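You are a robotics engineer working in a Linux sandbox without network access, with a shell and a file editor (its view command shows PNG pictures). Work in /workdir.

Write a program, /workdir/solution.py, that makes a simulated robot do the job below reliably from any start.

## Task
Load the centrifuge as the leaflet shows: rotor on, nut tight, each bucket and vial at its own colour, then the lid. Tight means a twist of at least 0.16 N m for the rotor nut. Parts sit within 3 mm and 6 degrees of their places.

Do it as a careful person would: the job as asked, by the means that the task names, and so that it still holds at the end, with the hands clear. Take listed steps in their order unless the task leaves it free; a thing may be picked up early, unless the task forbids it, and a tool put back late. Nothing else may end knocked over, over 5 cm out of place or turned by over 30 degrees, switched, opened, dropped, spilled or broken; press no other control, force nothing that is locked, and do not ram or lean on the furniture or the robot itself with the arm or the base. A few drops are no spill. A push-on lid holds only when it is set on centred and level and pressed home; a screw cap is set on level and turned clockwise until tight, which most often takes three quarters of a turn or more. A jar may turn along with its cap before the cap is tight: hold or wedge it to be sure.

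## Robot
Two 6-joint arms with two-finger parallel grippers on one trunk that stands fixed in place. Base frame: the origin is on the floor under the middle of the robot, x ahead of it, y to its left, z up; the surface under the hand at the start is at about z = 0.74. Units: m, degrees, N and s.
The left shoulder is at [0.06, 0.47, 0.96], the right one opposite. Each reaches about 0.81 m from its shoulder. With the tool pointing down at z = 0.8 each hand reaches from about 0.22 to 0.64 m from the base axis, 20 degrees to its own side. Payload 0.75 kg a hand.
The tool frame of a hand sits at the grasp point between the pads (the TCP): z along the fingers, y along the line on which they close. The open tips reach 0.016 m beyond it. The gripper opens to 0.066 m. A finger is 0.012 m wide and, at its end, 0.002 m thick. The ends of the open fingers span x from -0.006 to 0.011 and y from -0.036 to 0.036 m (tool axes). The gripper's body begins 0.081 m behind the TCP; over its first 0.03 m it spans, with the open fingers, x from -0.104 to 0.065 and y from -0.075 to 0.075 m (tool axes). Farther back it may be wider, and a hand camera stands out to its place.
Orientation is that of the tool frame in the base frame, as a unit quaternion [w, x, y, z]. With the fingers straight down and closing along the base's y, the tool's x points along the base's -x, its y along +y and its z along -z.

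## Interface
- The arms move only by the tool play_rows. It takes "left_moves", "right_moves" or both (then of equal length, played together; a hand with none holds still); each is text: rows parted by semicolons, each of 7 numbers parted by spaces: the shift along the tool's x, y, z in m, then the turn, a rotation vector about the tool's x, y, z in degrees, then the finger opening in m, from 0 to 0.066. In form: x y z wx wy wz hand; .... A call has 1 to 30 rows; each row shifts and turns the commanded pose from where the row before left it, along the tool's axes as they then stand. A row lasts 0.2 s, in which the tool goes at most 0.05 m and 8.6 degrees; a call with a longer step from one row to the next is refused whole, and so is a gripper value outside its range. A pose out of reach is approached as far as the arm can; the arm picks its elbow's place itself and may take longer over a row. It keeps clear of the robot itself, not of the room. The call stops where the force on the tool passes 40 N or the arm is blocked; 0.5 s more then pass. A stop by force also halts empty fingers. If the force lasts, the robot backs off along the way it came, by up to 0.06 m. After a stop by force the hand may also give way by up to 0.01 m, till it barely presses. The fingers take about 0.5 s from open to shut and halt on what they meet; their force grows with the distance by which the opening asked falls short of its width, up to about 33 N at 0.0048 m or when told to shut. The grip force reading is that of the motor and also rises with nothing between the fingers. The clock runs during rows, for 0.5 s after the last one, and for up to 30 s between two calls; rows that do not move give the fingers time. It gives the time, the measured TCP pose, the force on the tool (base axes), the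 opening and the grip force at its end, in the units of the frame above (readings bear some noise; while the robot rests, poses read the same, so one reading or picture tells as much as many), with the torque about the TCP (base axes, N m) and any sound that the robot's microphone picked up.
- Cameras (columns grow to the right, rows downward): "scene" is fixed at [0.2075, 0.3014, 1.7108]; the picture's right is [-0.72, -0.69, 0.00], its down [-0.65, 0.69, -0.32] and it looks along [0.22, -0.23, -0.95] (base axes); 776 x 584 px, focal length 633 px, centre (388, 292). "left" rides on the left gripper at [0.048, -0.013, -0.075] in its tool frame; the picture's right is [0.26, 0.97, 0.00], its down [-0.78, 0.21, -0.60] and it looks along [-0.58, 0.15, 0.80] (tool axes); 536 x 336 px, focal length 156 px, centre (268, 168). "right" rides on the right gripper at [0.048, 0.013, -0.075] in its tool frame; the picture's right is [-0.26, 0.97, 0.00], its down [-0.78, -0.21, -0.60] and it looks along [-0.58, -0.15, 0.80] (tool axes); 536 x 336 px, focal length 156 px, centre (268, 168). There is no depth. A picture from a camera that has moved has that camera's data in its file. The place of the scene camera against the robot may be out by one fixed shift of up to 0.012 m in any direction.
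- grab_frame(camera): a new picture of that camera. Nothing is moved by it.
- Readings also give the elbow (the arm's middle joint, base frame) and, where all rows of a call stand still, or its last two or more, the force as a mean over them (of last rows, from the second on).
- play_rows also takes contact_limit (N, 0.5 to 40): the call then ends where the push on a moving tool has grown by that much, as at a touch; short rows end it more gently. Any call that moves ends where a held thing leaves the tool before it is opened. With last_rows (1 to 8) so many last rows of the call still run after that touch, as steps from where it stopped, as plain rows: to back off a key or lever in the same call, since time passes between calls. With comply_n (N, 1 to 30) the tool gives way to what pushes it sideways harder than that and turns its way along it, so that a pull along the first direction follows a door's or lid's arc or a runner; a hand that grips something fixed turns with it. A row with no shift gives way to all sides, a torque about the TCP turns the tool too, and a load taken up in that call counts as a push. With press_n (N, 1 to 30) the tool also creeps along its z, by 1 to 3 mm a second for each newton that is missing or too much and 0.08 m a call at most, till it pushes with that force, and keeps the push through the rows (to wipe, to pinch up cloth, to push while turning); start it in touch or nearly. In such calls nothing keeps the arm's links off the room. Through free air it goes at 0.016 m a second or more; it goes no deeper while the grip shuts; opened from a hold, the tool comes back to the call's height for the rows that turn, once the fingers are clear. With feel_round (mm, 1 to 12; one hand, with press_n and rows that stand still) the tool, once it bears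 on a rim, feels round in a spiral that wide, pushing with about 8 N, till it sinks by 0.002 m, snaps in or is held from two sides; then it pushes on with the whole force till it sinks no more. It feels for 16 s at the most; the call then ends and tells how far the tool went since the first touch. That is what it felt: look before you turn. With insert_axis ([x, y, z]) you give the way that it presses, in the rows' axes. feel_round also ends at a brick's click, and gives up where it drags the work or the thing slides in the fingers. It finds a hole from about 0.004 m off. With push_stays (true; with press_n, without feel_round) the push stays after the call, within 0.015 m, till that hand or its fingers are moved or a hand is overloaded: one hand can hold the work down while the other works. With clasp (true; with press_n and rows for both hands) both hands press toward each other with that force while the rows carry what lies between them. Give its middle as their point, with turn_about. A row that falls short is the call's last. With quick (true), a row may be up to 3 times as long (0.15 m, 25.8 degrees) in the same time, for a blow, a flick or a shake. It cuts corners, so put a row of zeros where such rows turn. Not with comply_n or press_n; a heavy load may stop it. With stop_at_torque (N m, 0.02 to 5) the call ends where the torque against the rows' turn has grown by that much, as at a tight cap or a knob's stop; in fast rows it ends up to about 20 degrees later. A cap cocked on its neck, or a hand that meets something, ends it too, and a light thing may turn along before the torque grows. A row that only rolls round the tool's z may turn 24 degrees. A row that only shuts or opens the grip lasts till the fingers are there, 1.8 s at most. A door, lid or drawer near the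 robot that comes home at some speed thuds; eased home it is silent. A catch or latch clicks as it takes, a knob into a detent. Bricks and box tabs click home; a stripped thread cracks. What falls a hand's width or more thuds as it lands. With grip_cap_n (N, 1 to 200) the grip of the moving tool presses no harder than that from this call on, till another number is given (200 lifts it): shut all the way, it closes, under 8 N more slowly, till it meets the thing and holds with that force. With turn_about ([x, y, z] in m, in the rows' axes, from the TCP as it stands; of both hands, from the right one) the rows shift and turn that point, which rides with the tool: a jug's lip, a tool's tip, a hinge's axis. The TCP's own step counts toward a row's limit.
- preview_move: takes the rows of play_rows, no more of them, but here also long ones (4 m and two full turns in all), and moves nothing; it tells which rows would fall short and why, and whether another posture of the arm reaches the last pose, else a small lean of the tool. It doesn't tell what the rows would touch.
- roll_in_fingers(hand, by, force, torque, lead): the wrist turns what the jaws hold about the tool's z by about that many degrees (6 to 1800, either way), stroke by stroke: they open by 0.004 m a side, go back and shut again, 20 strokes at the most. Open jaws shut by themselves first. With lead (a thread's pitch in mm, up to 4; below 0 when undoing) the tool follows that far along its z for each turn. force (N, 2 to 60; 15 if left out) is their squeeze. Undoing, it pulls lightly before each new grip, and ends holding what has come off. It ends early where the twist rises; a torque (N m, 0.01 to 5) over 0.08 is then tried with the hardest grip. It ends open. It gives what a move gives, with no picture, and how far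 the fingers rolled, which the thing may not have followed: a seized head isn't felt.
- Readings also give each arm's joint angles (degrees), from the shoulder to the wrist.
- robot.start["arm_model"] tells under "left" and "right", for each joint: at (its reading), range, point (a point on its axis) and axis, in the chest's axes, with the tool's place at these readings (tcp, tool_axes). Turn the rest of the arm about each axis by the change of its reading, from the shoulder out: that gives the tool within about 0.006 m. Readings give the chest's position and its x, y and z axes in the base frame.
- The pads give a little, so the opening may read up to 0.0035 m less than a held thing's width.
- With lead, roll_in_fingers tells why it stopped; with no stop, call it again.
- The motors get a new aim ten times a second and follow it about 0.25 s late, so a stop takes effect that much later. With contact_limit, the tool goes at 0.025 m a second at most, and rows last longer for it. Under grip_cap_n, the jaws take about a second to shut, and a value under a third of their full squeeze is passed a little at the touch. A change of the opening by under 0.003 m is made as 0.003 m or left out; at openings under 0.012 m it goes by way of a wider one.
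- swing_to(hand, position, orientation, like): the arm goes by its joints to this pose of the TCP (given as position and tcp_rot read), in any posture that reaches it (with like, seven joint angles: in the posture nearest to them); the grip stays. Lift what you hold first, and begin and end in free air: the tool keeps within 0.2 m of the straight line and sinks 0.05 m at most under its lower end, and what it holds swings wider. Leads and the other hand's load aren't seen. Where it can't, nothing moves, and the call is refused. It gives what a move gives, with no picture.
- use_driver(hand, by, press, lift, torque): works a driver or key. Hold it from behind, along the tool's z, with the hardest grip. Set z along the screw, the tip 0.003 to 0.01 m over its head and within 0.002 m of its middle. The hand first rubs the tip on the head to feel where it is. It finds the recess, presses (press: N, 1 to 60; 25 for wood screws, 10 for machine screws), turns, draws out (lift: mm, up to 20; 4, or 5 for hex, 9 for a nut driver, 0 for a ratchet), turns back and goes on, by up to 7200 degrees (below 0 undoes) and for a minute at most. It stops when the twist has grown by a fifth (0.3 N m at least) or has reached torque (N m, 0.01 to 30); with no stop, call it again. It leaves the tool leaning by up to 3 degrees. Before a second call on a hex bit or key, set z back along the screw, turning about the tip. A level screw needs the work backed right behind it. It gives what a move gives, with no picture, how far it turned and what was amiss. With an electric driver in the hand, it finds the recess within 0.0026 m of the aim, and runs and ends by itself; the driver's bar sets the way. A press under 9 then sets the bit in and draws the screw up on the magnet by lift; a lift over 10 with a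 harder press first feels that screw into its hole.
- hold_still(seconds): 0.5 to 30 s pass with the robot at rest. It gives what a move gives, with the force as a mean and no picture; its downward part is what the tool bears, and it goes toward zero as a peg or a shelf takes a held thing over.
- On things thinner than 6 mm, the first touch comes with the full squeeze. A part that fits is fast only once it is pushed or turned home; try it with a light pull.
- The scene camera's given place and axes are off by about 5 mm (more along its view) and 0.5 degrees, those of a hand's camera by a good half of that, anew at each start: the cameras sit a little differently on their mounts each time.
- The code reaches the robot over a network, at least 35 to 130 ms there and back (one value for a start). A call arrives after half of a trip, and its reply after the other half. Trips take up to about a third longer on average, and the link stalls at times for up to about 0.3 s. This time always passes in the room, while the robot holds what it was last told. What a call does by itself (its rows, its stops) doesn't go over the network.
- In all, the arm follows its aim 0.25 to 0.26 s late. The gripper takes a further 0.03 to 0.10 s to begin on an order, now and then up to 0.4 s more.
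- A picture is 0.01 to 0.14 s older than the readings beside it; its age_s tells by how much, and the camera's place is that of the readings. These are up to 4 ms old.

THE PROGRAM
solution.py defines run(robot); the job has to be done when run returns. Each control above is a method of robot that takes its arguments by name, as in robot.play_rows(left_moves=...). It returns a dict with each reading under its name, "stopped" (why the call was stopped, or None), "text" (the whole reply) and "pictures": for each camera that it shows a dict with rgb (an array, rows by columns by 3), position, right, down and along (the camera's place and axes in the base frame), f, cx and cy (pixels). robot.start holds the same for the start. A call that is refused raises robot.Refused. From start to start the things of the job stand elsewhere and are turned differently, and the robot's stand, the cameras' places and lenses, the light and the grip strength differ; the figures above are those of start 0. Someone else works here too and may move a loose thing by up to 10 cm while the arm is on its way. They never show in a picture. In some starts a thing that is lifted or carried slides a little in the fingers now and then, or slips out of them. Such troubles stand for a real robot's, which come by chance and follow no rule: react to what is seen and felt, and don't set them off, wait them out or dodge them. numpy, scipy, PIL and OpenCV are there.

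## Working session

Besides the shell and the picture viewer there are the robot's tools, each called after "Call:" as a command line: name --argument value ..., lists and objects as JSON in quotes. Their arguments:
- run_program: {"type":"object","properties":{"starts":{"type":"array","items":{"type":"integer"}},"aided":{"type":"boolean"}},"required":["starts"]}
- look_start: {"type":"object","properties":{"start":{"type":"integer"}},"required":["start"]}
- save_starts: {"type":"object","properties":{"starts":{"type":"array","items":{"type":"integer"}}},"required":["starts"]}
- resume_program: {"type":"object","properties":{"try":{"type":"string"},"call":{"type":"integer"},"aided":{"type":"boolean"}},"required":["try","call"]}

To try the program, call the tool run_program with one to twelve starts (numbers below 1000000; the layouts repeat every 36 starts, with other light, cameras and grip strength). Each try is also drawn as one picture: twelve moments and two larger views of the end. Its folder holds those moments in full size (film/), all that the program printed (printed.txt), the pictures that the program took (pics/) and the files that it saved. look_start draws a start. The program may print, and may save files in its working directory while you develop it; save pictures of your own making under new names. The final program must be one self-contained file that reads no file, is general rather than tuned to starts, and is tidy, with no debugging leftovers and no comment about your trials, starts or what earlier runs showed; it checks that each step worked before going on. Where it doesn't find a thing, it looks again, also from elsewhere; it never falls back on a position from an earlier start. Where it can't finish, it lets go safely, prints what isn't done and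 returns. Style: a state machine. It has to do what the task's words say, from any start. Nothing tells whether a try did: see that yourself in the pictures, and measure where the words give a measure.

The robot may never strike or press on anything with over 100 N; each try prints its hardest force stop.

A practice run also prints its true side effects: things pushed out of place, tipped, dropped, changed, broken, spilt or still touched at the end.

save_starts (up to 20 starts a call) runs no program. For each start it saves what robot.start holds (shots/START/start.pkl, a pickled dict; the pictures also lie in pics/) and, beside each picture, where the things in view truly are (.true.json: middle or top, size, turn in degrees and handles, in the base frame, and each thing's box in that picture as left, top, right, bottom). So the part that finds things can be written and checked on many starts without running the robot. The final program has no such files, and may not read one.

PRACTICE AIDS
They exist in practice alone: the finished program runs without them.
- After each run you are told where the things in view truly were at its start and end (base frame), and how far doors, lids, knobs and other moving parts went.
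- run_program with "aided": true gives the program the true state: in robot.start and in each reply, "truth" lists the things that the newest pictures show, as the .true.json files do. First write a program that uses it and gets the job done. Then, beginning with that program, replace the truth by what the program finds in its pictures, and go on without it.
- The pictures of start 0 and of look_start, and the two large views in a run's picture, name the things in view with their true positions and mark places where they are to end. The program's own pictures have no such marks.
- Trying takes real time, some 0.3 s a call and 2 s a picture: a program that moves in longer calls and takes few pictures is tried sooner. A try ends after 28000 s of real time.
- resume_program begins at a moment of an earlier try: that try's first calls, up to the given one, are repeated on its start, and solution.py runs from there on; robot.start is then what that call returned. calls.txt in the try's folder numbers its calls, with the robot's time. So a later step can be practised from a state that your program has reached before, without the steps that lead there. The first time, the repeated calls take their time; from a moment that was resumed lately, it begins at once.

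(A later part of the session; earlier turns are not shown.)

```bash
cd /workdir && cat src/30_kit.py src/40_parts.py src/45_search.py
```

```text
# ---------------------------------------------------------------- the kit

BOARD_ABOVE_FLOOR = 0.75
TABLE = -0.01
BOARD = Box((-.16, .16), (-.3, .3), (TABLE, 0))
SPINDLE = (.035, 0.0)
SEAT, STUD_TOP, LEDGE, RIM = .093, .128, .107, .1116
HOUSING = Box((-.09, .135), (-.1, .1), (0, .055))
BUCKET_RACK = Box((-.1085, -.0122), (-.2431, -.1429), (0, .0187))
VIAL_RACK = Box((-.1264, -.048), (.1338, .2142), (0, .0267))
RACK_HOLES = {"bucket": (BUCKET_RACK, .0115, list(itertools.product((-.03, -.09), (-.16, -.225)))),
              "vial": (VIAL_RACK, .0087, list(itertools.product((-.0625, -.1125), (.148, .2))))}


class Kit(Body):
    """The board with the centrifuge and the two racks."""
    faint, sample_pixels = 5.0, 4.0
    solids = (BOARD, BUCKET_RACK, VIAL_RACK, HOUSING,
              Tube(.0915, .05, LEDGE, .0797, SPINDLE), Tube(.0942, LEDGE, RIM, .0875, SPINDLE),
              Tube(.0133, .05, SEAT, at=SPINDLE), Tube(.006, SEAT, STUD_TOP, at=SPINDLE))

    def __init__(self):
        super().__init__(pose())
        rows = [circle(.0942, RIM, DARK, SPINDLE), circle(.0875, LEDGE + .001, LIGHT, SPINDLE),
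                circle(.0797, .0574, DARK, SPINDLE), circle(.0133, SEAT, LIGHT, SPINDLE)]
        for rack, radius, holes in RACK_HOLES.values():
            rows.append(rectangle(*np.c_[rack.low, rack.high][:2], rack.high[2], LIGHT))
            rows += [circle(radius, rack.high[2], DARK, at) for at in holes]
        self.rows = np.vstack(rows)
        self.border = rectangle(*np.c_[BOARD.low, BOARD.high][:2], 0, GREEN, .005)

    def edges(self, eye):
        border = self.border.copy()
        border[((eye - border[:, PLACE]) * border[:, INSIDE]).sum(1) < 0, 2] = TABLE
        rows = np.vstack([self.rows, border])
        return rows[~hidden(self.solids, eye, rows[:, PLACE] + .003 * unit(eye - rows[:, PLACE]))]


def find_kit(view, kit):
    """The pose of the robot's base in the kit's frame, from the scene camera, or None."""
    cell, cells = .005, 320
    r, g, b = np.moveaxis(view.rgb, 2, 0)
    green = np.float32((g > 1.14 * r + 2) & (g > .98 * b) & (b > .72 * g) & (g > 30))
    steps = (np.arange(cells) - (cells - 1) / 2) * cell
    grid = np.stack([*np.meshgrid(steps, steps), np.zeros((cells, cells))], -1)
    width, length = np.rint((BOARD.high - BOARD.low)[:2] / cell).astype(int)
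    view.T, best = view.given, (0, None)
    for angle in np.arange(-30, 31, 1.5) * DEG:
        frame = pose((.5, 0, BOARD_ABOVE_FLOOR), rz(angle))
        flat = cv2.remap(green, np.float32(view.project(outer(frame, grid))), None, cv2.INTER_LINEAR)
        within, around = (cv2.boxFilter(flat, -1, (width + k, length + k), normalize=False) for k in (0, 6))
        score = 2 * within - around
        at = np.unravel_index(np.argmax(score), score.shape)
        if score[at] > best[0]:
            best = score[at], frame @ pose(grid[at] - [cell / 2, cell / 2, 0])
    if best[0] < .15 * width * length:
        return None
    view.T = inverse(best[1]) @ view.given
    spread = lever(np.eye(3), view.eye) * [.01, .01, .012, .012, .012, .02]
    cov = np.vstack([spread, np.c_[np.zeros((3, 3)), np.diag([.012, .012, .02])]])
    fit = align(view, [kit], cov @ cov.T)
    if fit.hits[0] < .35 * fit.samples[0]:
        return None
    board = view.given @ inverse(view.T)
    return inverse(pose((*board[:2, 3], BOARD_ABOVE_FLOOR), rz(heading(board))))


# ---------------------------------------------------------------- the loose parts

COLOURS = {"red": RED, "blue": BLUE}
PAINTS = (RED, BLUE, GOLD, DARK)


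def rings(tube, count=20):
    a = np.arange(count) * 2 * np.pi / count
    return np.array([(*(tube.at + tube.radius * np.array([c, s])), z)
                     for z in (tube.bottom, tube.top) for c, s in zip(np.cos(a), np.sin(a))])


class Part(Body):
    """A part that is round about its z axis, with its origin in the middle of its foot.

    It is gripped on the last of its solids, at grip_height. It can rest on a level top
    at each of its tilts, and across the board's edge at about edge_tilt. Its patches of
    colour are (paint, strength, points round the patch). In its place its foot is at the
    level seat, or up to proud above it. It begins to go in at entry above the seat, is best
    let go at one of the heights let_go, and slides home by itself from as high as deep.
    """
    faint, sample_pixels = 5.0, 2.0
    kind, grip_height, tilts, edge_tilt, overhang, keyed = "", 0.0, (0,), 0.0, .003, False
    count, seat, entry, let_go, deep, proud = 1, 0.0, 0.0, (0.0,), .009, .003

    def __init__(self, T=None, colour=None):
        super().__init__(T)
        self.colour, self.placed, self.detail = colour, False, 0.0
        self.height, self.width = self.solids[-1].top, 2 * self.solids[-1].radius
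        self.radius = max(tube.radius for tube in self.solids)
        self.points = np.vstack([rings(tube) for tube in self.solids])

    def __str__(self):
        return f"{self.colour} {self.kind}" if self.colour else self.kind

    @property
    def middle(self):
        return outer(self.T, EZ * self.height / 2)

    @property
    def lying(self):
        return tilt(self.T) > 33 * DEG

    @property
    def by_edge(self):
        return -self.overhang < max(abs(self.T[:2, 3]) - BOARD.high[:2]) < self.radius + .004

    @property
    def flat(self):
        """Whether it surely stands upright."""
        return not self.lying and not (self.by_edge and self.edge_tilt)

    def freedom(self, shift, turn):
        """The covariance of its pose where it rests, if it may be out by a shift and a turn."""
        turns = [EZ * turn * (self.keyed or self.lying)]
        if self.lying:
            turns.append(self.T[:3, 1] * min(turn, 4 * DEG))
        elif not self.flat:
            turns += [EX * self.edge_tilt, EY * self.edge_tilt]
        spread = np.array([np.r_[np.cross(axis, self.T[:3, 3] - self.middle), axis] for axis in turns])
        return spread.T @ spread + variances(shift, shift, .002 * (not self.flat), 0, 0, 0)

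    def silhouette(self, eye, tubes, channel):
        groups = []
        for tube in tubes:
            rows = outline(tube, eye, channel)
            others = [Tube(t.radius, t.bottom, t.top) for t in tubes if t is not tube]
            groups.append(rows[~hidden(others, eye, rows[:, PLACE], np.inf)])
        return np.vstack(groups)

    def top_edges(self, eye, tube, bore=0.0):
        """Where the lit top of a tube meets its darker side, and its dark bore."""
        rim = circle(tube.radius, tube.top, LIGHT)
        rim = rim[(unit((eye - rim[:, PLACE]) * [1, 1, 0]) * rim[:, INSIDE]).sum(1) < -.3]
        rows = np.vstack([rim[:len(rim) * (not self.lying)], circle(bore, tube.top, DARK)[:99 * (bore > 0)]])
        return rows[:len(rows) * int(eye[2] > tube.top + .2 * norm(eye[:2]))]


class Rotor(Part):
    """Its blue holes lie along x and its red ones along y."""
    kind, grip_height, keyed = "rotor", .0195, True
    seat, entry, let_go = SEAT, .019, (0.0,)
    play = variances(.0003, .0003, .0001, 0, 0, 1.5 * DEG)
    solids = (Tube(.059, 0, .008), Tube(.016, .008, .024))
    holes = (("blue", (.04, 0)), ("blue", (-.04, 0)), ("red", (0, .04)), ("red", (0, -.04)))

    def patches(self):
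        return [(COLOURS[colour], strength, rings(Tube(radius, .008, .0085, at=at)))
                for colour, at in self.holes for radius, strength in ((.0176, .7), (.0118, 0))]

    def edges(self, eye):
        rows = [circle(.059, .008, LIGHT)]
        for colour, at in self.holes:
            rows += [circle(.0176, .0085, COLOURS[colour], at), circle(.0125, .0085, COLOURS[colour], at, False)]
        rows = np.vstack(rows)
        return rows[~hidden(self.solids, eye, rows[:, PLACE])]


class Nut(Part):
    kind, grip_height, tilts, edge_tilt = "rotor nut", .0115, (0, 49 * DEG, 90 * DEG), 8 * DEG
    seat, entry, let_go, proud = SEAT + .024, .011, (.002,), .009
    solids = (Tube(.0085, 0, .005), Tube(.0126, .005, .016))

    def patches(self):
        return [(GOLD, 1, rings(tube)) for tube in self.solids]

    def edges(self, eye):
        return np.vstack([self.silhouette(eye, self.solids, GOLD), self.top_edges(eye, self.solids[1], .0028)])


class Bucket(Part):
    kind, grip_height, tilts = "bucket", .043, (0, 83 * DEG)
    count, seat, entry, let_go, deep = 2, .066, .035, (.005, .013, .02), .025
    play = variances(.0012, .0012, 0, 0, 0, 0)
    solids = (Tube(.008, 0, .0035), Tube(.0107, .0035, .0355), Tube(.0145, .0355, .0465))

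    def patches(self):
        return [(COLOURS[self.colour], 1, rings(tube)) for tube in self.solids]

    def edges(self, eye):
        rows = self.silhouette(eye, self.solids, COLOURS[self.colour])
        if self.T[2, 3] > HOUSING.high[2] + .005 and self.T[2, 3] < self.seat + .012:
            # In the rotor it stands on a ring of its own colour, which swallows its lower outline.
            rows = rows[rows[:, 2] > self.height - 1e-4]
        return np.vstack([rows, self.top_edges(eye, self.solids[2], .0086)])


class Vial(Part):
    kind, grip_height, tilts = "vial", .055, (0, 88 * DEG)
    count, seat, entry, let_go, deep = 2, .069, .043, (.003, .012, .02), .025
    solids = (Tube(.0078, 0, .0485), Tube(.0088, .0485, .0605))
    liquids = {"red": Tube(.007, .006, .04), "blue": Tube(.007, .006, .0265)}

    def patches(self):
        return [(COLOURS[self.colour], strength, rings(tube))
                for tube, strength in ((self.liquids[self.colour], .35), (self.solids[1], 1))]

    def edges(self, eye):
        tubes, channel = (self.liquids[self.colour], self.solids[1]), COLOURS[self.colour]
        rows = self.silhouette(eye, tubes, channel)
        # From the side the round foot shows by its liquid, from above by its milky glass.
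        foot = dome(.0072, eye, channel) if self.lying else dome(.0078, eye, LIGHT)
        return np.vstack([rows[rows[:, 2] > .0065], foot, *(self.top_edges(eye, tube) for tube in tubes)])


class Lid(Part):
    """It is clear but for its knob."""
    kind, grip_height, edge_tilt, overhang = "lid", .049, 4 * DEG, .07
    seat, entry, let_go, deep = .1045, .007, (-.003,), .003
    solids = (Tube(.086, 0, .036), Tube(.0128, .036, .0567))

    def hides(self, eye, X):
        return self.solids[1].hides(inner(self.T, eye), inner(self.T, X), 1.0)

    def patches(self):
        return [(DARK, 1, rings(self.solids[1]))]

    def edges(self, eye):
        return np.vstack([outline(self.solids[1], eye, DARK), outline(self.solids[0], eye, GLASS)])


# ---------------------------------------------------------------- finding parts

SEARCHED = Box((-.27, .26), (-.42, .42), (-1, 1))
FEEDER_TOP = .066
SORTS = {RED: [(Bucket, "red"), (Vial, "red")], BLUE: [(Bucket, "blue"), (Vial, "blue")],
         GOLD: [(Nut, None)], DARK: [(Lid, None)]}


def paint_maps(view):
    """How surely each pixel shows each of the PAINTS, from 0 to 1."""
    r, g, b = np.moveaxis(np.log(view.rgb + 8), 2, 0)
    size = int(view.f * .045 / max(view.eye[2] - .04, .08)) | 1
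    shade = cv2.morphologyEx(g, cv2.MORPH_CLOSE, np.ones((size, size))) - g
    red = (np.minimum(r - g, r - b) - np.maximum(g - b - .15, 0) - .07) / .5
    blue = (np.minimum(b - g, b - r) - .08) / .3
    gold = (g - b - 3 * np.maximum(abs(r - g - .14) - .2, 0) - .25) / .6
    dark = (shade - 2 * np.maximum(abs(b - r - .12) - .2, 0) - 3 * np.maximum(g - r - .2, 0) - .1) / .25
    return np.clip(np.dstack([red, blue, gold, dark]), 0, 1)


def painted(view, T, patches, corner, shape):
    """The paint maps that patches at pose T would give, in a window of the picture."""
    layers = np.zeros((len(PAINTS), *shape), np.uint8)
    for paint, strength, points in patches:
        hull = cv2.convexHull(np.int32(np.clip(view.project(outer(T, points)) - corner, -2000, 2000) * 16))
        cv2.fillConvexPoly(layers[PAINTS.index(paint)], hull, 255 * strength, cv2.LINE_8, 4)
    return cv2.GaussianBlur(np.float32(np.moveaxis(layers, 0, 2)) / 255, (0, 0), .8)


def rests(part, level, angle):
    """The poses, turned all ways, in which a part rests on a level at one of its tilts."""
    count = 16 if angle else 12 if part.keyed else 1
    for k in range(count):
        R = rz(k * (2 if angle else 1) * np.pi / count) @ ry(angle)
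        yield pose(EZ * (level - (part.points @ R[2]).min()), R)


def in_rack(part):
    holes = RACK_HOLES[part.kind][2] if part.kind in RACK_HOLES else ()
    return not part.lying and part.T[2, 3] > TABLE / 2 and any(norm(part.T[:2, 3] - at) < .008 for at in holes)


def plausible(part, kit):
    """Whether the part could truly rest where it is put."""
    if in_rack(part):
        return True
    X = outer(part.T, np.vstack([part.points * k for k in (1, (1, 1, .35), (.6, .6, .35), (.3, .3, .35))]))
    if SEARCHED.distance(part.middle) > 0 or min(solid.distance(X).min() for solid in kit.solids[1:]) < -.006:
        return False
    beyond_board = max(abs(part.middle[:2]) - BOARD.high[:2])
    if (X[:, 2].min() if part.lying else part.T[2, 3]) > TABLE / 2:
        return beyond_board < .004 + .2 * part.radius
    return beyond_board > -.007 * (not part.flat)


def find_feeder(view):
    """The box that the label feeder fills, from the orange band of its label, or None."""
    steps = np.moveaxis(np.mgrid[-.05:.3:.002, -.55:-.31:.002], 0, 2)
    pixels = np.float32(view.project(np.dstack([steps, np.full(steps.shape[:2], FEEDER_TOP)])))
    r, g, b = np.moveaxis(np.log(cv2.remap(view.rgb, pixels, None, cv2.INTER_LINEAR) + 8), 2, 0)
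    band = cv2.boxFilter(np.float32((r - g > .25) & (g - b > .3)), -1, (36, 6))
    if band.max() < .3:
        return None
    x, y = steps[band > .85 * band.max()].mean(0)
    return Box((x - .085, x + .07), (y - .07, y + .073), (-.1, FEEDER_TOP))


class Search:
    """Explains the coloured blobs of a view as parts, one after the other."""

    def __init__(self, view, kit, known):
        self.view, self.kit, self.maps = view, kit, paint_maps(view)
        view.blockers = [body for body in view.blockers if not isinstance(body, (Part, Kit))] + [kit]
        for part in known:
            self.take(part)

    def take(self, part):
        """Count what a part shows as explained, and what lies behind it as hidden."""
        cover = painted(self.view, part.T, part.patches(), 0, self.maps.shape[:2])
        self.maps[cv2.dilate(cover, np.ones((3, 3))) > .03] = 0
        self.view.blockers.append(part)

    def window(self, corner, shape, level):
        """A window of the paint maps, and which of its pixels see down to a level."""
        maps = cv2.warpAffine(self.maps, np.float32(np.c_[np.eye(2), -corner]), shape[::-1], flags=cv2.INTER_NEAREST)
        pixels = corner + np.moveaxis(np.mgrid[:shape[0]:2, :shape[1]:2][::-1], 0, 2) + .5
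        seen = self.view.sees(self.view.on_level(pixels, level).reshape(-1, 3)).reshape(pixels.shape[:2])
        seen = np.maximum(seen.repeat(2, 0).repeat(2, 1), maps[..., :-1].max(2) > .5)
        return maps * seen[..., None], np.float32(seen)

    def guesses(self, pixel, sort, colour):
        """For each way to rest, the pose in which a part best explains the paint near a pixel."""
        view, model = self.view, sort(None, colour)
        patches = model.patches()
        centre = np.mean([points.mean(0) for _, _, points in patches], 0)
        scale = view.f / max(inner(view.T, view.on_level(pixel, .03))[2], .05) * (1 + norm(pixel - view.centre) / view.f / 3)
        half = int(min(max(norm(points - centre).max() for _, _, points in patches) * scale + 3, 100))
        corner = np.int32(pixel) - 2 * half
        maps, seen = self.window(corner, (4 * half,) * 2, centre[2])
        for level, angle in itertools.product((0, TABLE), model.tilts):
            best = (0, None)
            for T in rests(model, level, angle):
                middle = outer(T, centre)
                cover = painted(view, shifted(T, view.on_level(pixel, middle[2]) - middle), patches, corner + half, (2 * half,) * 2)
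                overlap = np.maximum(cv2.matchTemplate(maps, cover, cv2.TM_CCORR), 0)
                expected = cv2.matchTemplate(seen, (cover ** 2).sum(2), cv2.TM_CCORR) + .05 * (cover ** 2).sum() + 1
                gains = np.where(overlap > .25 * expected, overlap ** 2 / expected, 0)
                _, gain, _, at = cv2.minMaxLoc(gains)
                if gain > best[0]:
                    part = sort(shifted(T, view.on_level(pixel + at - half, middle[2]) - middle), colour)
                    best = (gain, part) if plausible(part, self.kit) else best
            if best[1]:
                yield best

    def verified(self, gain, part):
        """Fit a guess by its edges, and tell how well it stands up."""
        view = self.view
        pixel_size = norm(part.middle - view.eye) / view.f
        fit = align(view, loose=part, loose_cov=part.freedom(1.5 * pixel_size, 7 * DEG))
        hits, samples = fit.hits[1], fit.samples[1]
        shown = view.sees(outer(part.T, part.points[-20:]), part).mean()
        part.detail = shown * hits / max(samples, 1) / pixel_size
        if hits < max(.5 * samples, 10) or gain < 15 or shown < .3 or not plausible(part, self.kit):
            return 0
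        return hits - .6 * (samples - hits) + 2 * np.sqrt(gain)

    def blobs(self, paint, level=.5):
        """The middles of a paint's blobs, the largest first."""
        _, _, stats, centres = cv2.connectedComponentsWithStats(np.uint8(self.maps[..., PAINTS.index(paint)] > level))
        pixels = stats[:, cv2.CC_STAT_AREA]
        good = (pixels >= 14) & (SEARCHED.distance(self.view.on_level(centres, .03)) < .03)
        return [centres[k] for k in 1 + np.argsort(-pixels[1:]) if good[k]]

    def knobs(self):
        """Dark spots of the size of the lid's knob."""
        view, knob = self.view, Lid.solids[1]
        size = view.f * knob.radius / max(view.eye[2] - knob.top, .08)
        level = cv2.GaussianBlur(np.log(view.rgb[..., 1] + 8), (0, 0), size / 2.5)
        steps = [np.rint(2 * size * np.array([np.cos(a), np.sin(a)])).astype(int) for a in np.arange(12) * np.pi / 6]
        contrast = np.sort([np.roll(level, step, (0, 1)) for step in steps], 0)[2] - level
        peaks = (contrast > .1) & (contrast == cv2.dilate(contrast, np.ones((int(3 * size),) * 2)))
        pixels = np.argwhere(peaks & (self.maps[..., PAINTS.index(DARK)] > .5))[:, ::-1]
        X = view.on_level(pixels, knob.top)
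        return pixels[view.sees(X) & (SEARCHED.distance(X) < 0) & (self.kit.distance(X * (1, 1, .7)) > .03)]

    def explain(self, pixel, sorts):
        """The best part for the paint at a pixel, with its score."""
        guesses = [guess for sort in sorts for guess in self.guesses(pixel, *sort)]
        guesses = [guess for guess in guesses if guess[0] > .6 * max(gain for gain, _ in guesses)]
        return max(((self.verified(*guess), guess[1]) for guess in guesses), key=lambda pair: pair[0], default=(0, None))

    def find_single(self, sort, pixels, likeliest, enough):
        """Try pixels for a part of which there is only one, from its likeliest place outward."""
        best = (0, None)
        for pixel in sorted(pixels, key=lambda pixel: norm(self.view.on_level(pixel, .03)[:2] - likeliest))[:12]:
            best = max(best, self.explain(pixel, [(sort, None)]), key=lambda pair: pair[0])
            if best[0] > enough:
                break
        if best[1]:
            self.take(best[1])
        return [best[1]] if best[1] else []

    def find_all(self, paint):
        found, tried = [], []
        while True:
            pixel = next((p for p in self.blobs(paint) if all(norm(p - q) > 1 for q in tried)), None)
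            if pixel is None:
                return found
            tried.append(pixel)
            score, part = self.explain(pixel, SORTS[paint])
            if score > 0:
                found.append(part)
                self.take(part)

    def find(self):
        found = self.find_single(Rotor, self.blobs(RED, .25), (.1, -.22), 100)
        found += self.find_all(RED) + self.find_all(BLUE) + self.find_single(Nut, self.blobs(GOLD), (-.1, .28), 30)
        return found + self.find_single(Lid, self.knobs(), (.1, .22), 80)


def colour_shown(view, part):
    """What share of a coloured part's top shows its colour in a view."""
    X = outer(part.T, rings(Tube(.38 * part.width, part.height, part.height)))
    x, y = np.rint(view.project(X[view.sees(X, part)])).astype(int).T
    return (paint_maps(view)[y, x, PAINTS.index(COLOURS[part.colour])] > .3).sum() / max(len(x), 10)


def recognise(view, part):
    """What share of a known part's edges a view shows, or None if it has no good sight of it.

    A good match that shows more detail than any before refines the part's pose.
    """
    distance = norm(part.middle - view.eye)
    shown = view.sees(outer(part.T, part.points[-20:]), part).mean()
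    if view.f / distance < 550 or shown < .6:
        return None
    before = part.T
    fit = align(view, loose=part, loose_cov=part.freedom(.003, 5 * DEG))
    match = fit.hits[1] / max(fit.samples[1], 1)
    if match >= .7 and shown * match * view.f / distance > .8 * part.detail:
        part.detail = shown * match * view.f / distance
    else:
        part.T = before
    return match
```

```bash
cd /workdir && cat src/50_arm.py src/60_plan.py
```

```text
# ---------------------------------------------------------------- the arms

UPPER_ARM, FOREARM, HAND = np.hypot(.06, .3), .3, .2
ELBOW_OFFSET = np.arctan2(.06, .3)
JOINT_RANGE = np.array([(-170, 170), (-100, 68), (14, 172), (-168, 168), (8, 122), (-168, 168)]) * DEG
WIDEST = .066
PAD = np.array([.0027, 0, .0095])

# Sections of a finger: z, lowest and highest x, nearest and farthest y from its gripping face.
FINGER = np.array([(.0155, -.0021, .0074, 0, .0027), (-.03, -.0185, .017, .0045, .0216),
                   (-.038, -.0213, .0265, .0053, .028), (-.048, -.025, .0305, .0063, .028),
                   (-.06, -.025, .025, .0063, .028), (-.08, -.017, .023, .0063, .04)])
GRIPPER_BOXES = (((-.016, .023), (-.076, .076), (-.103, -.08)), ((.045, .067), (-.024, .024), (-.094, -.069)),
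                 ((-.106, -.052), (-.025, .025), (-.14, -.1)), ((-.032, .03), (-.035, .035), (-.21, -.11)))


def finger_points(sections, opening, side):
    return np.array([(x, side * (y + opening / 2), z) for z, x0, x1, y0, y1 in sections
                     for x, y in itertools.product((x0, (x0 + x1) / 2, x1), (y0, y1))])


def gripper_points(opening):
    """Points on the gripper in the tool's frame, and the gap that each should keep from things."""
    levels = np.array([.0155, .008, 0, -.009, -.019, -.03, -.038, -.048, -.06, -.07])
    sections = np.transpose([np.interp(-levels, -FINGER[:, 0], column) for column in FINGER.T])
    groups = [finger_points(sections, opening, side) for side in (-1, 1)]
    for box in GRIPPER_BOXES:
        groups.append(list(itertools.product(*(np.linspace(a, b, int((b - a) / .03) + 2) for a, b in box))))
    points = np.vstack(groups)
    return points, np.interp(-points[:, 2], (-.0155, .03, .09), (0, .003, .007))


class Fingers(Body):
    faint, sample_pixels = 6.0, 2.0

    def __init__(self, T, opening):
        super().__init__(T)
        self.opening = opening
        self.solids = [Hull(finger_points(sections, opening, side), .0008)
                       for side in (-1, 1) for sections in (FINGER[:2], FINGER[1:])]
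        self.solids.append(Box((-.03, .023), (-.076, .076), (-.103, -.06)))

    def edges(self, eye):
        front, back, heel = (.0074, 0, .0155), (-.0021, 0, .0155), (-.02, .0049, -.0345)
        rows = []
        for a, b in ((front, back), (back, heel), ((.0074, .0027, .0155), (.0126, .0131, -.0095))):
            for side in (-1, 1):
                ends = (np.array([a, b, (0, .003, 0)]) + [0, self.opening / 2, 0]) * [1, side, 1]
                rows.append(line(*ends[:2], unit(ends[2] - ends[:2].mean(0)), DARK, .001))
        return np.vstack(rows)


def forward(q):
    """The tool's pose and the elbow's place, from the shoulder."""
    fore = rz(q[0]) @ ry(q[1] + q[2])
    elbow = (rz(q[0]) @ ry(q[1] + ELBOW_OFFSET))[:, 2] * UPPER_ARM
    R = fore @ rz(q[3]) @ ry(q[4]) @ rz(q[5])
    return pose(elbow + fore[:, 2] * FOREARM + R[:, 2] * HAND, R), elbow


def backward(T):
    """Joint angles for one or many tool poses from the shoulder, and how far out the wrist is."""
    R = T[..., :3, :3]
    wrist = T[..., :3, 3] - R[..., 2] * HAND
    d = norm(wrist)
    turn, lean = np.arctan2(wrist[..., 1], wrist[..., 0]), np.arctan2(norm(wrist[..., :2]), wrist[..., 2])
    a = np.arccos(np.clip((UPPER_ARM ** 2 + d * d - FOREARM ** 2) / (2 * UPPER_ARM * d), -1, 1))
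    b = np.arccos(np.clip((FOREARM ** 2 + d * d - UPPER_ARM ** 2) / (2 * FOREARM * d), -1, 1))
    c, s, cf, sf = np.cos(turn), np.sin(turn), np.cos(lean + b), np.sin(lean + b)
    M = np.stack([np.stack(axis, -1) for axis in ((c * cf, s * cf, -sf), (-s, c, 0 * c), (c * sf, s * sf, cf))], -2) @ R
    return np.stack([turn, lean - a - ELBOW_OFFSET, a + b + ELBOW_OFFSET, np.arctan2(M[..., 1, 2], M[..., 0, 2]),
                     np.arccos(np.clip(M[..., 2, 2], -1, 1)), np.arctan2(M[..., 2, 1], -M[..., 2, 0])], -1), d


def quaternion_matrix(q):
    q = unit(np.array(q, float))
    return rot(unit(q[1:]) * 2 * np.arctan2(norm(q[1:]), q[0]))


def matrix_quaternion(R):
    v = rotvec(R)
    return [np.cos(norm(v) / 2), *(unit(v) * np.sin(norm(v) / 2))]


class Setback(Exception):
    """A step did not work as it should have."""


class TorqueReached(Setback):
    """A turn ended at the torque that it was given as its limit."""


class Arm:
    """One arm: its commands, its readings, and a running estimate of how they differ from the truth."""
    OFFSETS, SAG, BASE, DRIFT = slice(0, 6), slice(6, 9), slice(9, 15), slice(15, 21)
    DRIFT_COV = variances([.002] * 3, [.5 * DEG] * 3)
    # For each joint: its finest step, the scatter of its stops, and how fast its bias changes on the way.
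    FINE = np.array([.03, .1, .12, .1, .08, .15]) * DEG
    SCATTER = np.array([.04, .2, .3, .22, .25, .2]) * DEG
    WANDER = np.array([.12, 1, 1, .9, .8, .6]) * DEG

    def __init__(self, robot, side):
        self.robot, self.side = robot, side
        self.sign = 1 if side == "left" else -1
        self.shoulder = pose(np.add(robot.start["chest position"], (.06, .47 * self.sign, 0)))
        self.mount = pose((.048, -.013 * self.sign, -.075), rz(-14.84 * DEG * self.sign) @ ry(-36.62 * DEG) @ rz(90 * DEG))
        self.base = pose()
        self.errors = np.zeros(21)
        self.cov = variances(np.array([.7, 1, 1.5, 2, 2, 3]) * DEG, [2 * DEG] * 3, [.009] * 3, [.5 * DEG] * 3, [0] * 6)
        self.cov[self.DRIFT, self.DRIFT] = self.DRIFT_COV
        self.friction = np.c_[np.zeros(6), np.ones(6)]
        self.friction_cov = np.array([variances(3 * scatter, .35) for scatter in self.SCATTER])
        self.q, self.shunned = None, []
        self.read(robot.start)
        self.start_afresh()
        self.grip = WIDEST

    # Readings and the true pose

    def read(self, reply):
        side = self.side
        self.reading = pose(reply[side + "_position"], quaternion_matrix(reply[side + "_tcp_rot"]))
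        self.opening = reply[side + "_opening"]
        self.force, self.torque = np.array(reply[side + "_ft_force"]), np.array(reply[side + "_ft_torque"])
        q = np.array(reply[side + "_joint angles"])[[0, 1, 3, 4, 5, 6]] * DEG
        q *= np.where([1, 0, 0, 1, 0, 1], -self.sign, 1)
        # The joint readings are coarser than the tool's position: refine them by it.
        T = forward(q)[0]
        J = np.transpose([gap(T, forward(q + 1e-6 * e)[0])[:3] / 1e-6 for e in np.eye(6)])
        q += np.linalg.lstsq(J, inner(self.shoulder, self.reading[:3, 3]) - T[:3, 3], rcond=.05)[0]
        if self.q is not None:
            keep = np.ones(21)
            keep[self.DRIFT] = np.exp(-norm((q - self.q) * [1, 1, .6, .5, .5, .4]) / 1.5 - .003)
            self.errors *= keep
            self.cov *= np.outer(keep, keep)
            self.cov[self.DRIFT, self.DRIFT] += (1 - keep[-1] ** 2) * self.DRIFT_COV
        self.q = q

    def bend(self, q, errors):
        """True joint angles less their readings."""
        T, elbow = forward(q)
        out = rz(q[0])[:, 0]
        wrist = T[:3, 3] - T[:3, 2] * HAND
        hand = wrist + .5 * HAND * T[:3, 2]
        loads = np.array([hand @ out - .5, (hand - elbow) @ out - .3, (hand - wrist) @ out * np.cos(q[3])])
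        bend = errors[self.OFFSETS].copy()
        bend[[1, 2, 4]] += errors[self.SAG] * loads / .5
        return bend

    def root(self, errors):
        return nudged(self.base @ self.shoulder, errors[self.BASE])

    def tool_at(self, q, errors):
        return nudged(self.root(errors) @ forward(q + self.bend(q, errors))[0], errors[self.DRIFT])

    @property
    def tool(self):
        """The best estimate of the tool's true pose."""
        return self.tool_at(self.q, self.errors)

    def postures(self, T):
        """True joint angles and the wrist's distance from the shoulder, for one or many tool poses."""
        return backward(inverse(self.root(self.errors)) @ T)

    def joints_for(self, T):
        """What the joints read when the tool is truly at T."""
        true = self.postures(nudged(T, -self.errors[self.DRIFT]))[0]
        return true - self.bend(true - self.bend(true, self.errors), self.errors)

    # Seeing

    def picture(self, bodies):
        view = View(self.robot.grab_frame(camera=self.side)["pictures"][self.side])
        view.T = self.tool @ self.mount
        view.blockers = [Fingers(self.tool, self.opening), *bodies]
        return view

    def calibrate_mount(self):
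        """Find how the camera sits on the gripper, from the fingers in its picture."""
        view = self.picture([])
        view.T, view.blockers = self.mount, []
        fit = align(view, [Fingers(pose(), self.opening)], variances([.003] * 3, [.003] * 3))
        if fit.hits[0] > .5 * fit.samples[0]:
            self.mount = view.T
            return True
        return False

    def camera_uncertainty(self):
        camera = self.tool @ self.mount
        H = np.transpose([gap(camera, self.tool_at(self.q, self.errors + 1e-6 * e) @ self.mount) / 1e-6 for e in np.eye(21)])
        return H, H @ self.cov @ H.T + variances([.0003] * 3, [.1 * DEG] * 3)

    def learn(self, view, fit):
        """Take in where a picture was found to be taken from."""
        H, prior = self.camera_uncertainty()
        gain = self.cov @ H.T @ np.linalg.inv(prior)
        self.errors += gain @ fit.step[:6]
        self.cov -= gain @ (prior - fit.cov[:6, :6]) @ gain.T
        self.errors[self.DRIFT] += gap(self.tool, view.T @ inverse(self.mount)) * .7

    # Moving

    def friction_terms(self, q):
        """How each joint's reading less its aim depends on its bias and on its slack."""
        widths = np.array([.14, .25 + 1.1 * norm(forward(q)[0][:2, 3]), .45, .12, .15, .1]) * DEG
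        return np.c_[np.ones(6), -self.lead * widths]

    def play(self, aims, grip=None, **options):
        """Command a run of joint aims, one a row or more if they lie far apart."""
        self.grip = self.grip if grip is None else grip
        rows = []
        for aim in aims:
            target = forward(aim)[0]
            step = gap(self.command, target)
            start, n = self.command, int(max(norm(step[:3]) / .045, norm(step[3:]) / (8.5 * DEG))) + 1
            for k in range(1, n + 1):
                before, self.command = self.command, nudged(start, step * k / n)
                row = inverse(before) @ self.command
                rows.append(" ".join(f"{x:.6f}" for x in (*row[:3, 3], *rotvec(row[:3, :3]) / DEG, self.grip)))
        for first in range(0, len(rows), 30):
            reply = self.robot.play_rows(**{self.side + "_moves": "; ".join(rows[first:first + 30])}, **options)
            self.read(reply)
            if reply["stopped"]:
                self.start_afresh()
                tight = "stop_at_torque" in options and "torque" in reply["stopped"]
                raise (TorqueReached if tight else Setback)(f"the {self.side} arm was {reply['stopped']}")
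            if any("out of reach" in key for key in reply):
                self.command = forward(self.q - (self.friction_terms(self.q) * self.friction).sum(1))[0]
                raise Setback(f"the {self.side} arm could not reach its aim")

    def start_afresh(self):
        """After a stop or a swing the command is the measured pose."""
        self.command, self.lead = inverse(self.shoulder) @ self.reading, np.zeros(6)
        self.friction_cov[:, 0, 0] += (4 * self.SCATTER) ** 2

    def follow(self, path, grip=None, free=True, **options):
        """Bring the joint readings along a path, leading each joint by its slack in the way it has to go."""
        before, aims, way = self.q, [], abs(path[-1] - self.q).max()
        for q in path:
            self.lead = np.clip(self.lead + (q - before) / self.FINE, -1, 1)
            terms = self.friction_terms(q)
            aims.append(q - (terms * self.friction).sum(1))
            aims[-1][2] = max(aims[-1][2], ELBOW_OFFSET + 9 * DEG)
            before = q
        self.play(aims, grip, **options)
        self.friction_cov[:, 0, 0] += (self.WANDER * (min(way, .6) + .08)) ** 2
        if free:
            spread = np.einsum("jab,jb->ja", self.friction_cov, terms)
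            gain = spread / ((spread * terms).sum(1) + (self.SCATTER * (1 + 2 * min(way, .5))) ** 2)[:, None]
            self.friction += gain * (self.q - aims[-1] - (terms * self.friction).sum(1))[:, None]
            self.friction[:, 1] = np.clip(self.friction[:, 1], .2, 2.2)
            self.friction_cov -= gain[:, :, None] * spread[:, None]

    def move(self, *poses, pace=.01, grip=None, free=True, **options):
        """Go straight through true tool poses; free says that the tool ends touching nothing."""
        path, start = [], self.tool
        for end in poses:
            step = gap(start, end)
            n = int(max(norm(step[:3]) / pace, norm(step[3:]) / (7.7 * DEG))) + 1
            path += [self.joints_for(nudged(start, step * k / n)) for k in range(1, n + 1)]
            start = end
        self.follow(path + path[-1:], grip, free, **options)

    def settle(self, T, tolerance):
        """Correct the tool's place a few times over, till it is near enough to T."""
        for k in range(4):
            if norm(gap(T, self.tool)[:3]) > tolerance * (1 + k // 2):
                self.move(T, pace=.006)

    def sweep(self, *poses, grip=None):
        """Go through true tool poses by the joints."""
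        path, start = [], self.q
        for end in map(self.joints_for, poses):
            n = int(max(norm(gap(forward(start)[0], forward(end)[0])[:3]) / .03, abs(end - start).max() / (7 * DEG))) + 1
            path += [start + (end - start) * k / n for k in (*range(1, n + 1), n)]
            start = end
        self.follow(path, grip)

    def set_grip(self, opening, **options):
        self.play([backward(self.command)[0]] * 2, opening, **options)

    def swing(self, T):
        """Go to a pose in the robot's own frame by the robot's own way."""
        self.read(self.robot.swing_to(hand=self.side, position=list(T[:3, 3]), orientation=matrix_quaternion(T[:3, :3])))
        self.start_afresh()


# ---------------------------------------------------------------- planning

LEANS = np.arange(-90, 91, 7.5) * DEG
HEADINGS = np.arange(36) * 10 * DEG
# The tool's orientations on a part, in that part's frame, for every heading: one on its head at
# each lean from its axis, then two across its body and a last one that takes it from end to end.
HOLDS = np.array([[rz(h) @ R for h in HEADINGS]
                  for R in [*(ry(np.pi - lean) for lean in [*LEANS, LEANS[0], LEANS[-1]]), rot(EX * np.pi / 2)]])
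ON_HEAD = slice(len(LEANS))
# The heading that each hold has once the part is turned by each of the headings.
TURNED = (np.arange(36)[:, None] + np.arange(36)) % 36
STOP_COST = 5.0

Transfer = namedtuple("Transfer", "cost arm hold opening target height final")


class Obstacle(Body):
    def __init__(self, T, *solids):
        super().__init__(T)
        self.solids = solids


def surroundings(base, feeder):
    """The table, what stands behind and beside the board, and the robot's own trunk."""
    return [Obstacle(pose(), Box((-.3, .9), (-1, 1), (-.1, TABLE)), Box((.27, .9), (-1, 1), (-.1, .4)),
                     feeder or Box((-.02, .6), (-.7, -.32), (-.1, FEEDER_TOP))),
            Obstacle(base, Box((-1, .17), (-1, 1), (0, .858)))]


def room(X, bodies):
    """Distance of points from the nearest of the bodies."""
    out = np.ones(X.shape[:-1])
    for body in bodies:
        near = norm(X - body.middle) < body.radius + .06 if isinstance(body, Part) else out > 0
        out[near] = np.minimum(out[near], body.distance(X[near]))
    return out


def strain(arm, T, rise=0.0):
    """How awkward tool poses are for an arm: infinite where it cannot take them or rise from them.

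    Poses like those in which the arm has had a setback count as more awkward.
    """
    q, stretch = arm.postures(T)
    raised = T.copy()
    raised[..., 2, 3] += rise
    cost = (np.maximum(stretch - .55, 0) / .025) ** 2 + (np.maximum(25 * DEG - q[..., 4], 0) / (12 * DEG)) ** 2
    cost += (np.maximum(stretch - .588, 0) / .005) ** 2 + (np.maximum(.3 - stretch, 0) / .04) ** 2
    cost += (q[..., 3] / 1.2) ** 2 + (q[..., 5] / 2) ** 2
    for place in arm.shunned:
        alike = np.einsum("...ij,ij", T[..., :3, :3], place[:3, :3]) > 1 + 2 * np.cos(20 * DEG)
        cost += 3 * (alike & (norm(T[..., :3, 3] - place[:3, 3]) < .06))
    within = ((q > JOINT_RANGE[:, 0]) & (q < JOINT_RANGE[:, 1])).all(-1)
    return np.where(within & (stretch < .596) & (arm.postures(raised)[1] < .601), cost, np.inf)


def holds_on(part):
    heights = [part.grip_height] * len(LEANS) + [.35 * part.height] * 2 + [.5 * part.height]
    T = np.tile(np.eye(4), (*HOLDS.shape[:2], 1, 1))
    T[..., :3, :3], T[..., :3, 3] = HOLDS, np.outer(heights, EZ)[:, None] - HOLDS @ PAD
    return T


def width_in(part, hold):
    body, head = part.solids[-2:]
    across = 2 * np.where(hold[..., 2, :] @ np.r_[PAD, 1] < head.bottom, body.radius, head.radius)
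    return np.where(abs(hold[..., 2, 1]) > .7, part.height, across)


def hold_costs(arms, part, T, bodies, plays=(.007, .003), rise=.035):
    """For a part at T, the cost of every hold with every arm, and the opening that goes with it."""
    holds = holds_on(part)
    tools = T @ holds
    strains = np.array([strain(arm, tools, rise) for arm in arms])
    widths = width_in(part, holds)
    usable = np.isfinite(strains).any(0) & (abs(tools[..., 2, 1]) < .4) & (tools[..., 2, 2] < .05) & (widths < WIDEST)
    costs, openings = np.full(usable.shape, np.inf), np.zeros(usable.shape)
    for width, play in itertools.product(np.unique(widths), plays):
        todo, opening = usable & (widths == width) & (costs > 1.5), min(width + 2 * play, WIDEST)
        points, margins = gripper_points(opening)
        X = points @ np.swapaxes(tools[todo][:, :3, :3], 1, 2) + tools[todo][:, None, :3, 3]
        space = room(X, bodies)
        if part.radius > part.width:
            space = np.minimum(space, part.solids[0].distance(inner(T, X)))
        spare = (space - margins).min(1)
        cost = 3 * np.maximum(1 - spare / .004, 0) ** 2 + 15 * (spare < 0) + 2 - (opening - width) / plays[0]
        cost[(space < .3 * margins).any(1)] = np.inf
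        openings[todo] = np.where(cost < costs[todo], opening, openings[todo])
        costs[todo] = np.minimum(cost, costs[todo])
    costs[len(LEANS):] += 3
    slant = np.arccos(np.clip(-tools[..., 2, 2], -1, 1))
    return strains + costs + (slant / (45 * DEG)) ** 2 + (tools[..., 2, 1] / .12) ** 2, openings


def resting_places(part, bodies):
    """Free poses in which a part can be put down on the way, upright or else lying."""
    front = min(-.125, -.093 - part.radius)
    places = [(front, y, 0) for y in (-.09, -.045, 0, .045, .09)] + [(.055, y, 0) for y in (-.165, .165)]
    if part.radius < .02:
        places += [(-.068, y, HOUSING.high[2]) for y in (-.078, .078)]
        places += [(*(rack.low + rack.high)[:2] / 2, rack.high[2]) for rack in (BUCKET_RACK, VIAL_RACK)]
    poses = [pose(place) for place in places if BOARD.distance(np.multiply(place, (1, 1, 0)) + [-.007, 0, -.001]) < 0]
    if part.lying:
        poses += [shifted(T, (*(place - outer(T, EZ * part.height / 2)[:2]), 0))
                  for place in ((-.125, 0), (.02, .16), (.04, -.16)) for T in list(rests(part, 0, part.tilts[-1]))[::2]]
    others = [body for body in bodies if isinstance(body, Part)]
    points = np.vstack([part.points, part.points * (1, 1, .5)])
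    poses = [T for T in poses if room(outer(T, points), others).min() > .015
             and min(solid.distance(outer(T, points) + EZ * .006).min() for solid in Kit.solids) > .002]
    return poses + [part.T] * (part.flat and not part.placed)


def plan_transfer(arms, part, goal, bodies, detours):
    """The first transfer of the cheapest way to a goal, with or without stops to take a new hold."""
    taking, openings = hold_costs(arms, part, part.T, bodies)
    # The camera has to see past the part to the hole, and not at a grazing angle.
    sight = np.c_[[*np.minimum(((LEANS / DEG - 8) / 22) ** 2, ((LEANS / DEG + 60) / 15) ** 2 + 3), *[np.inf] * 3]]
    wrong_way = np.where(part.keyed & (np.arange(36) % 18 > 0), np.inf, 0)[:, None]
    ends = np.array([(hold_costs(arms, part, shifted(goal, EZ * max(height, 0)), bodies, (.003,), part.entry + .012 - height)[0]
                      + sight + 1.5 * k)[..., TURNED] + wrong_way for k, height in enumerate(part.let_go)])
    options = list(ends + (0 if part.flat or part.kind == "lid" else np.inf))
    targets = [(goal, height, True) for height in part.let_go]
    places = resting_places(part, bodies) if detours else []
    if places:
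        stops = np.array([hold_costs(arms, part, T, bodies)[0][..., TURNED] + T[2, 3] / .06 for T in places])
        onward = ends.min((0, 3)) + np.array([0 if tilt(T) < 33 * DEG else np.inf for T in places])[:, None, None, None]
        for _ in range(3):
            to_go = STOP_COST + (stops + onward[:, :, :, None]).min((1, 2, 4))
            through = stops + to_go[:, None, None, :, None]
            onward = np.minimum(onward, through.min((0, 3)))
        options += list(through)
        targets += [(T, 0.0, False) for T in places]
    costs = np.array(options) + taking[:, :, None]
    best = option, arm, lean, turn, side = np.unravel_index(np.argmin(costs), costs.shape)
    target, height, final = targets[option]
    return Transfer(costs[best], arms[arm], holds_on(part)[lean, side], openings[lean, side],
                    target @ pose(R=rz(HEADINGS[turn])), height, final)


def plan_stroke(arms, nut, bodies):
    """The arm, the hold to begin with and the clockwise angle that turn the nut farthest at one go."""
    costs = hold_costs(arms, nut, pose((*SPINDLE, nut.seat)), bodies, (.004,), .03)[0][:, ON_HEAD]
    best = (-np.inf, None, None, 0)
    for (arm, lean, first), count in itertools.product(np.argwhere(costs < 12), range(3, 13)):
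        worth = count - abs(LEANS[lean]) * 5 - 3 * costs[arm, lean, (first - np.arange(count + 1)) % 36].max()
        if worth > best[0]:
            best = worth, arms[arm], holds_on(nut)[lean, first], HEADINGS[count]
    return best[1:]
```

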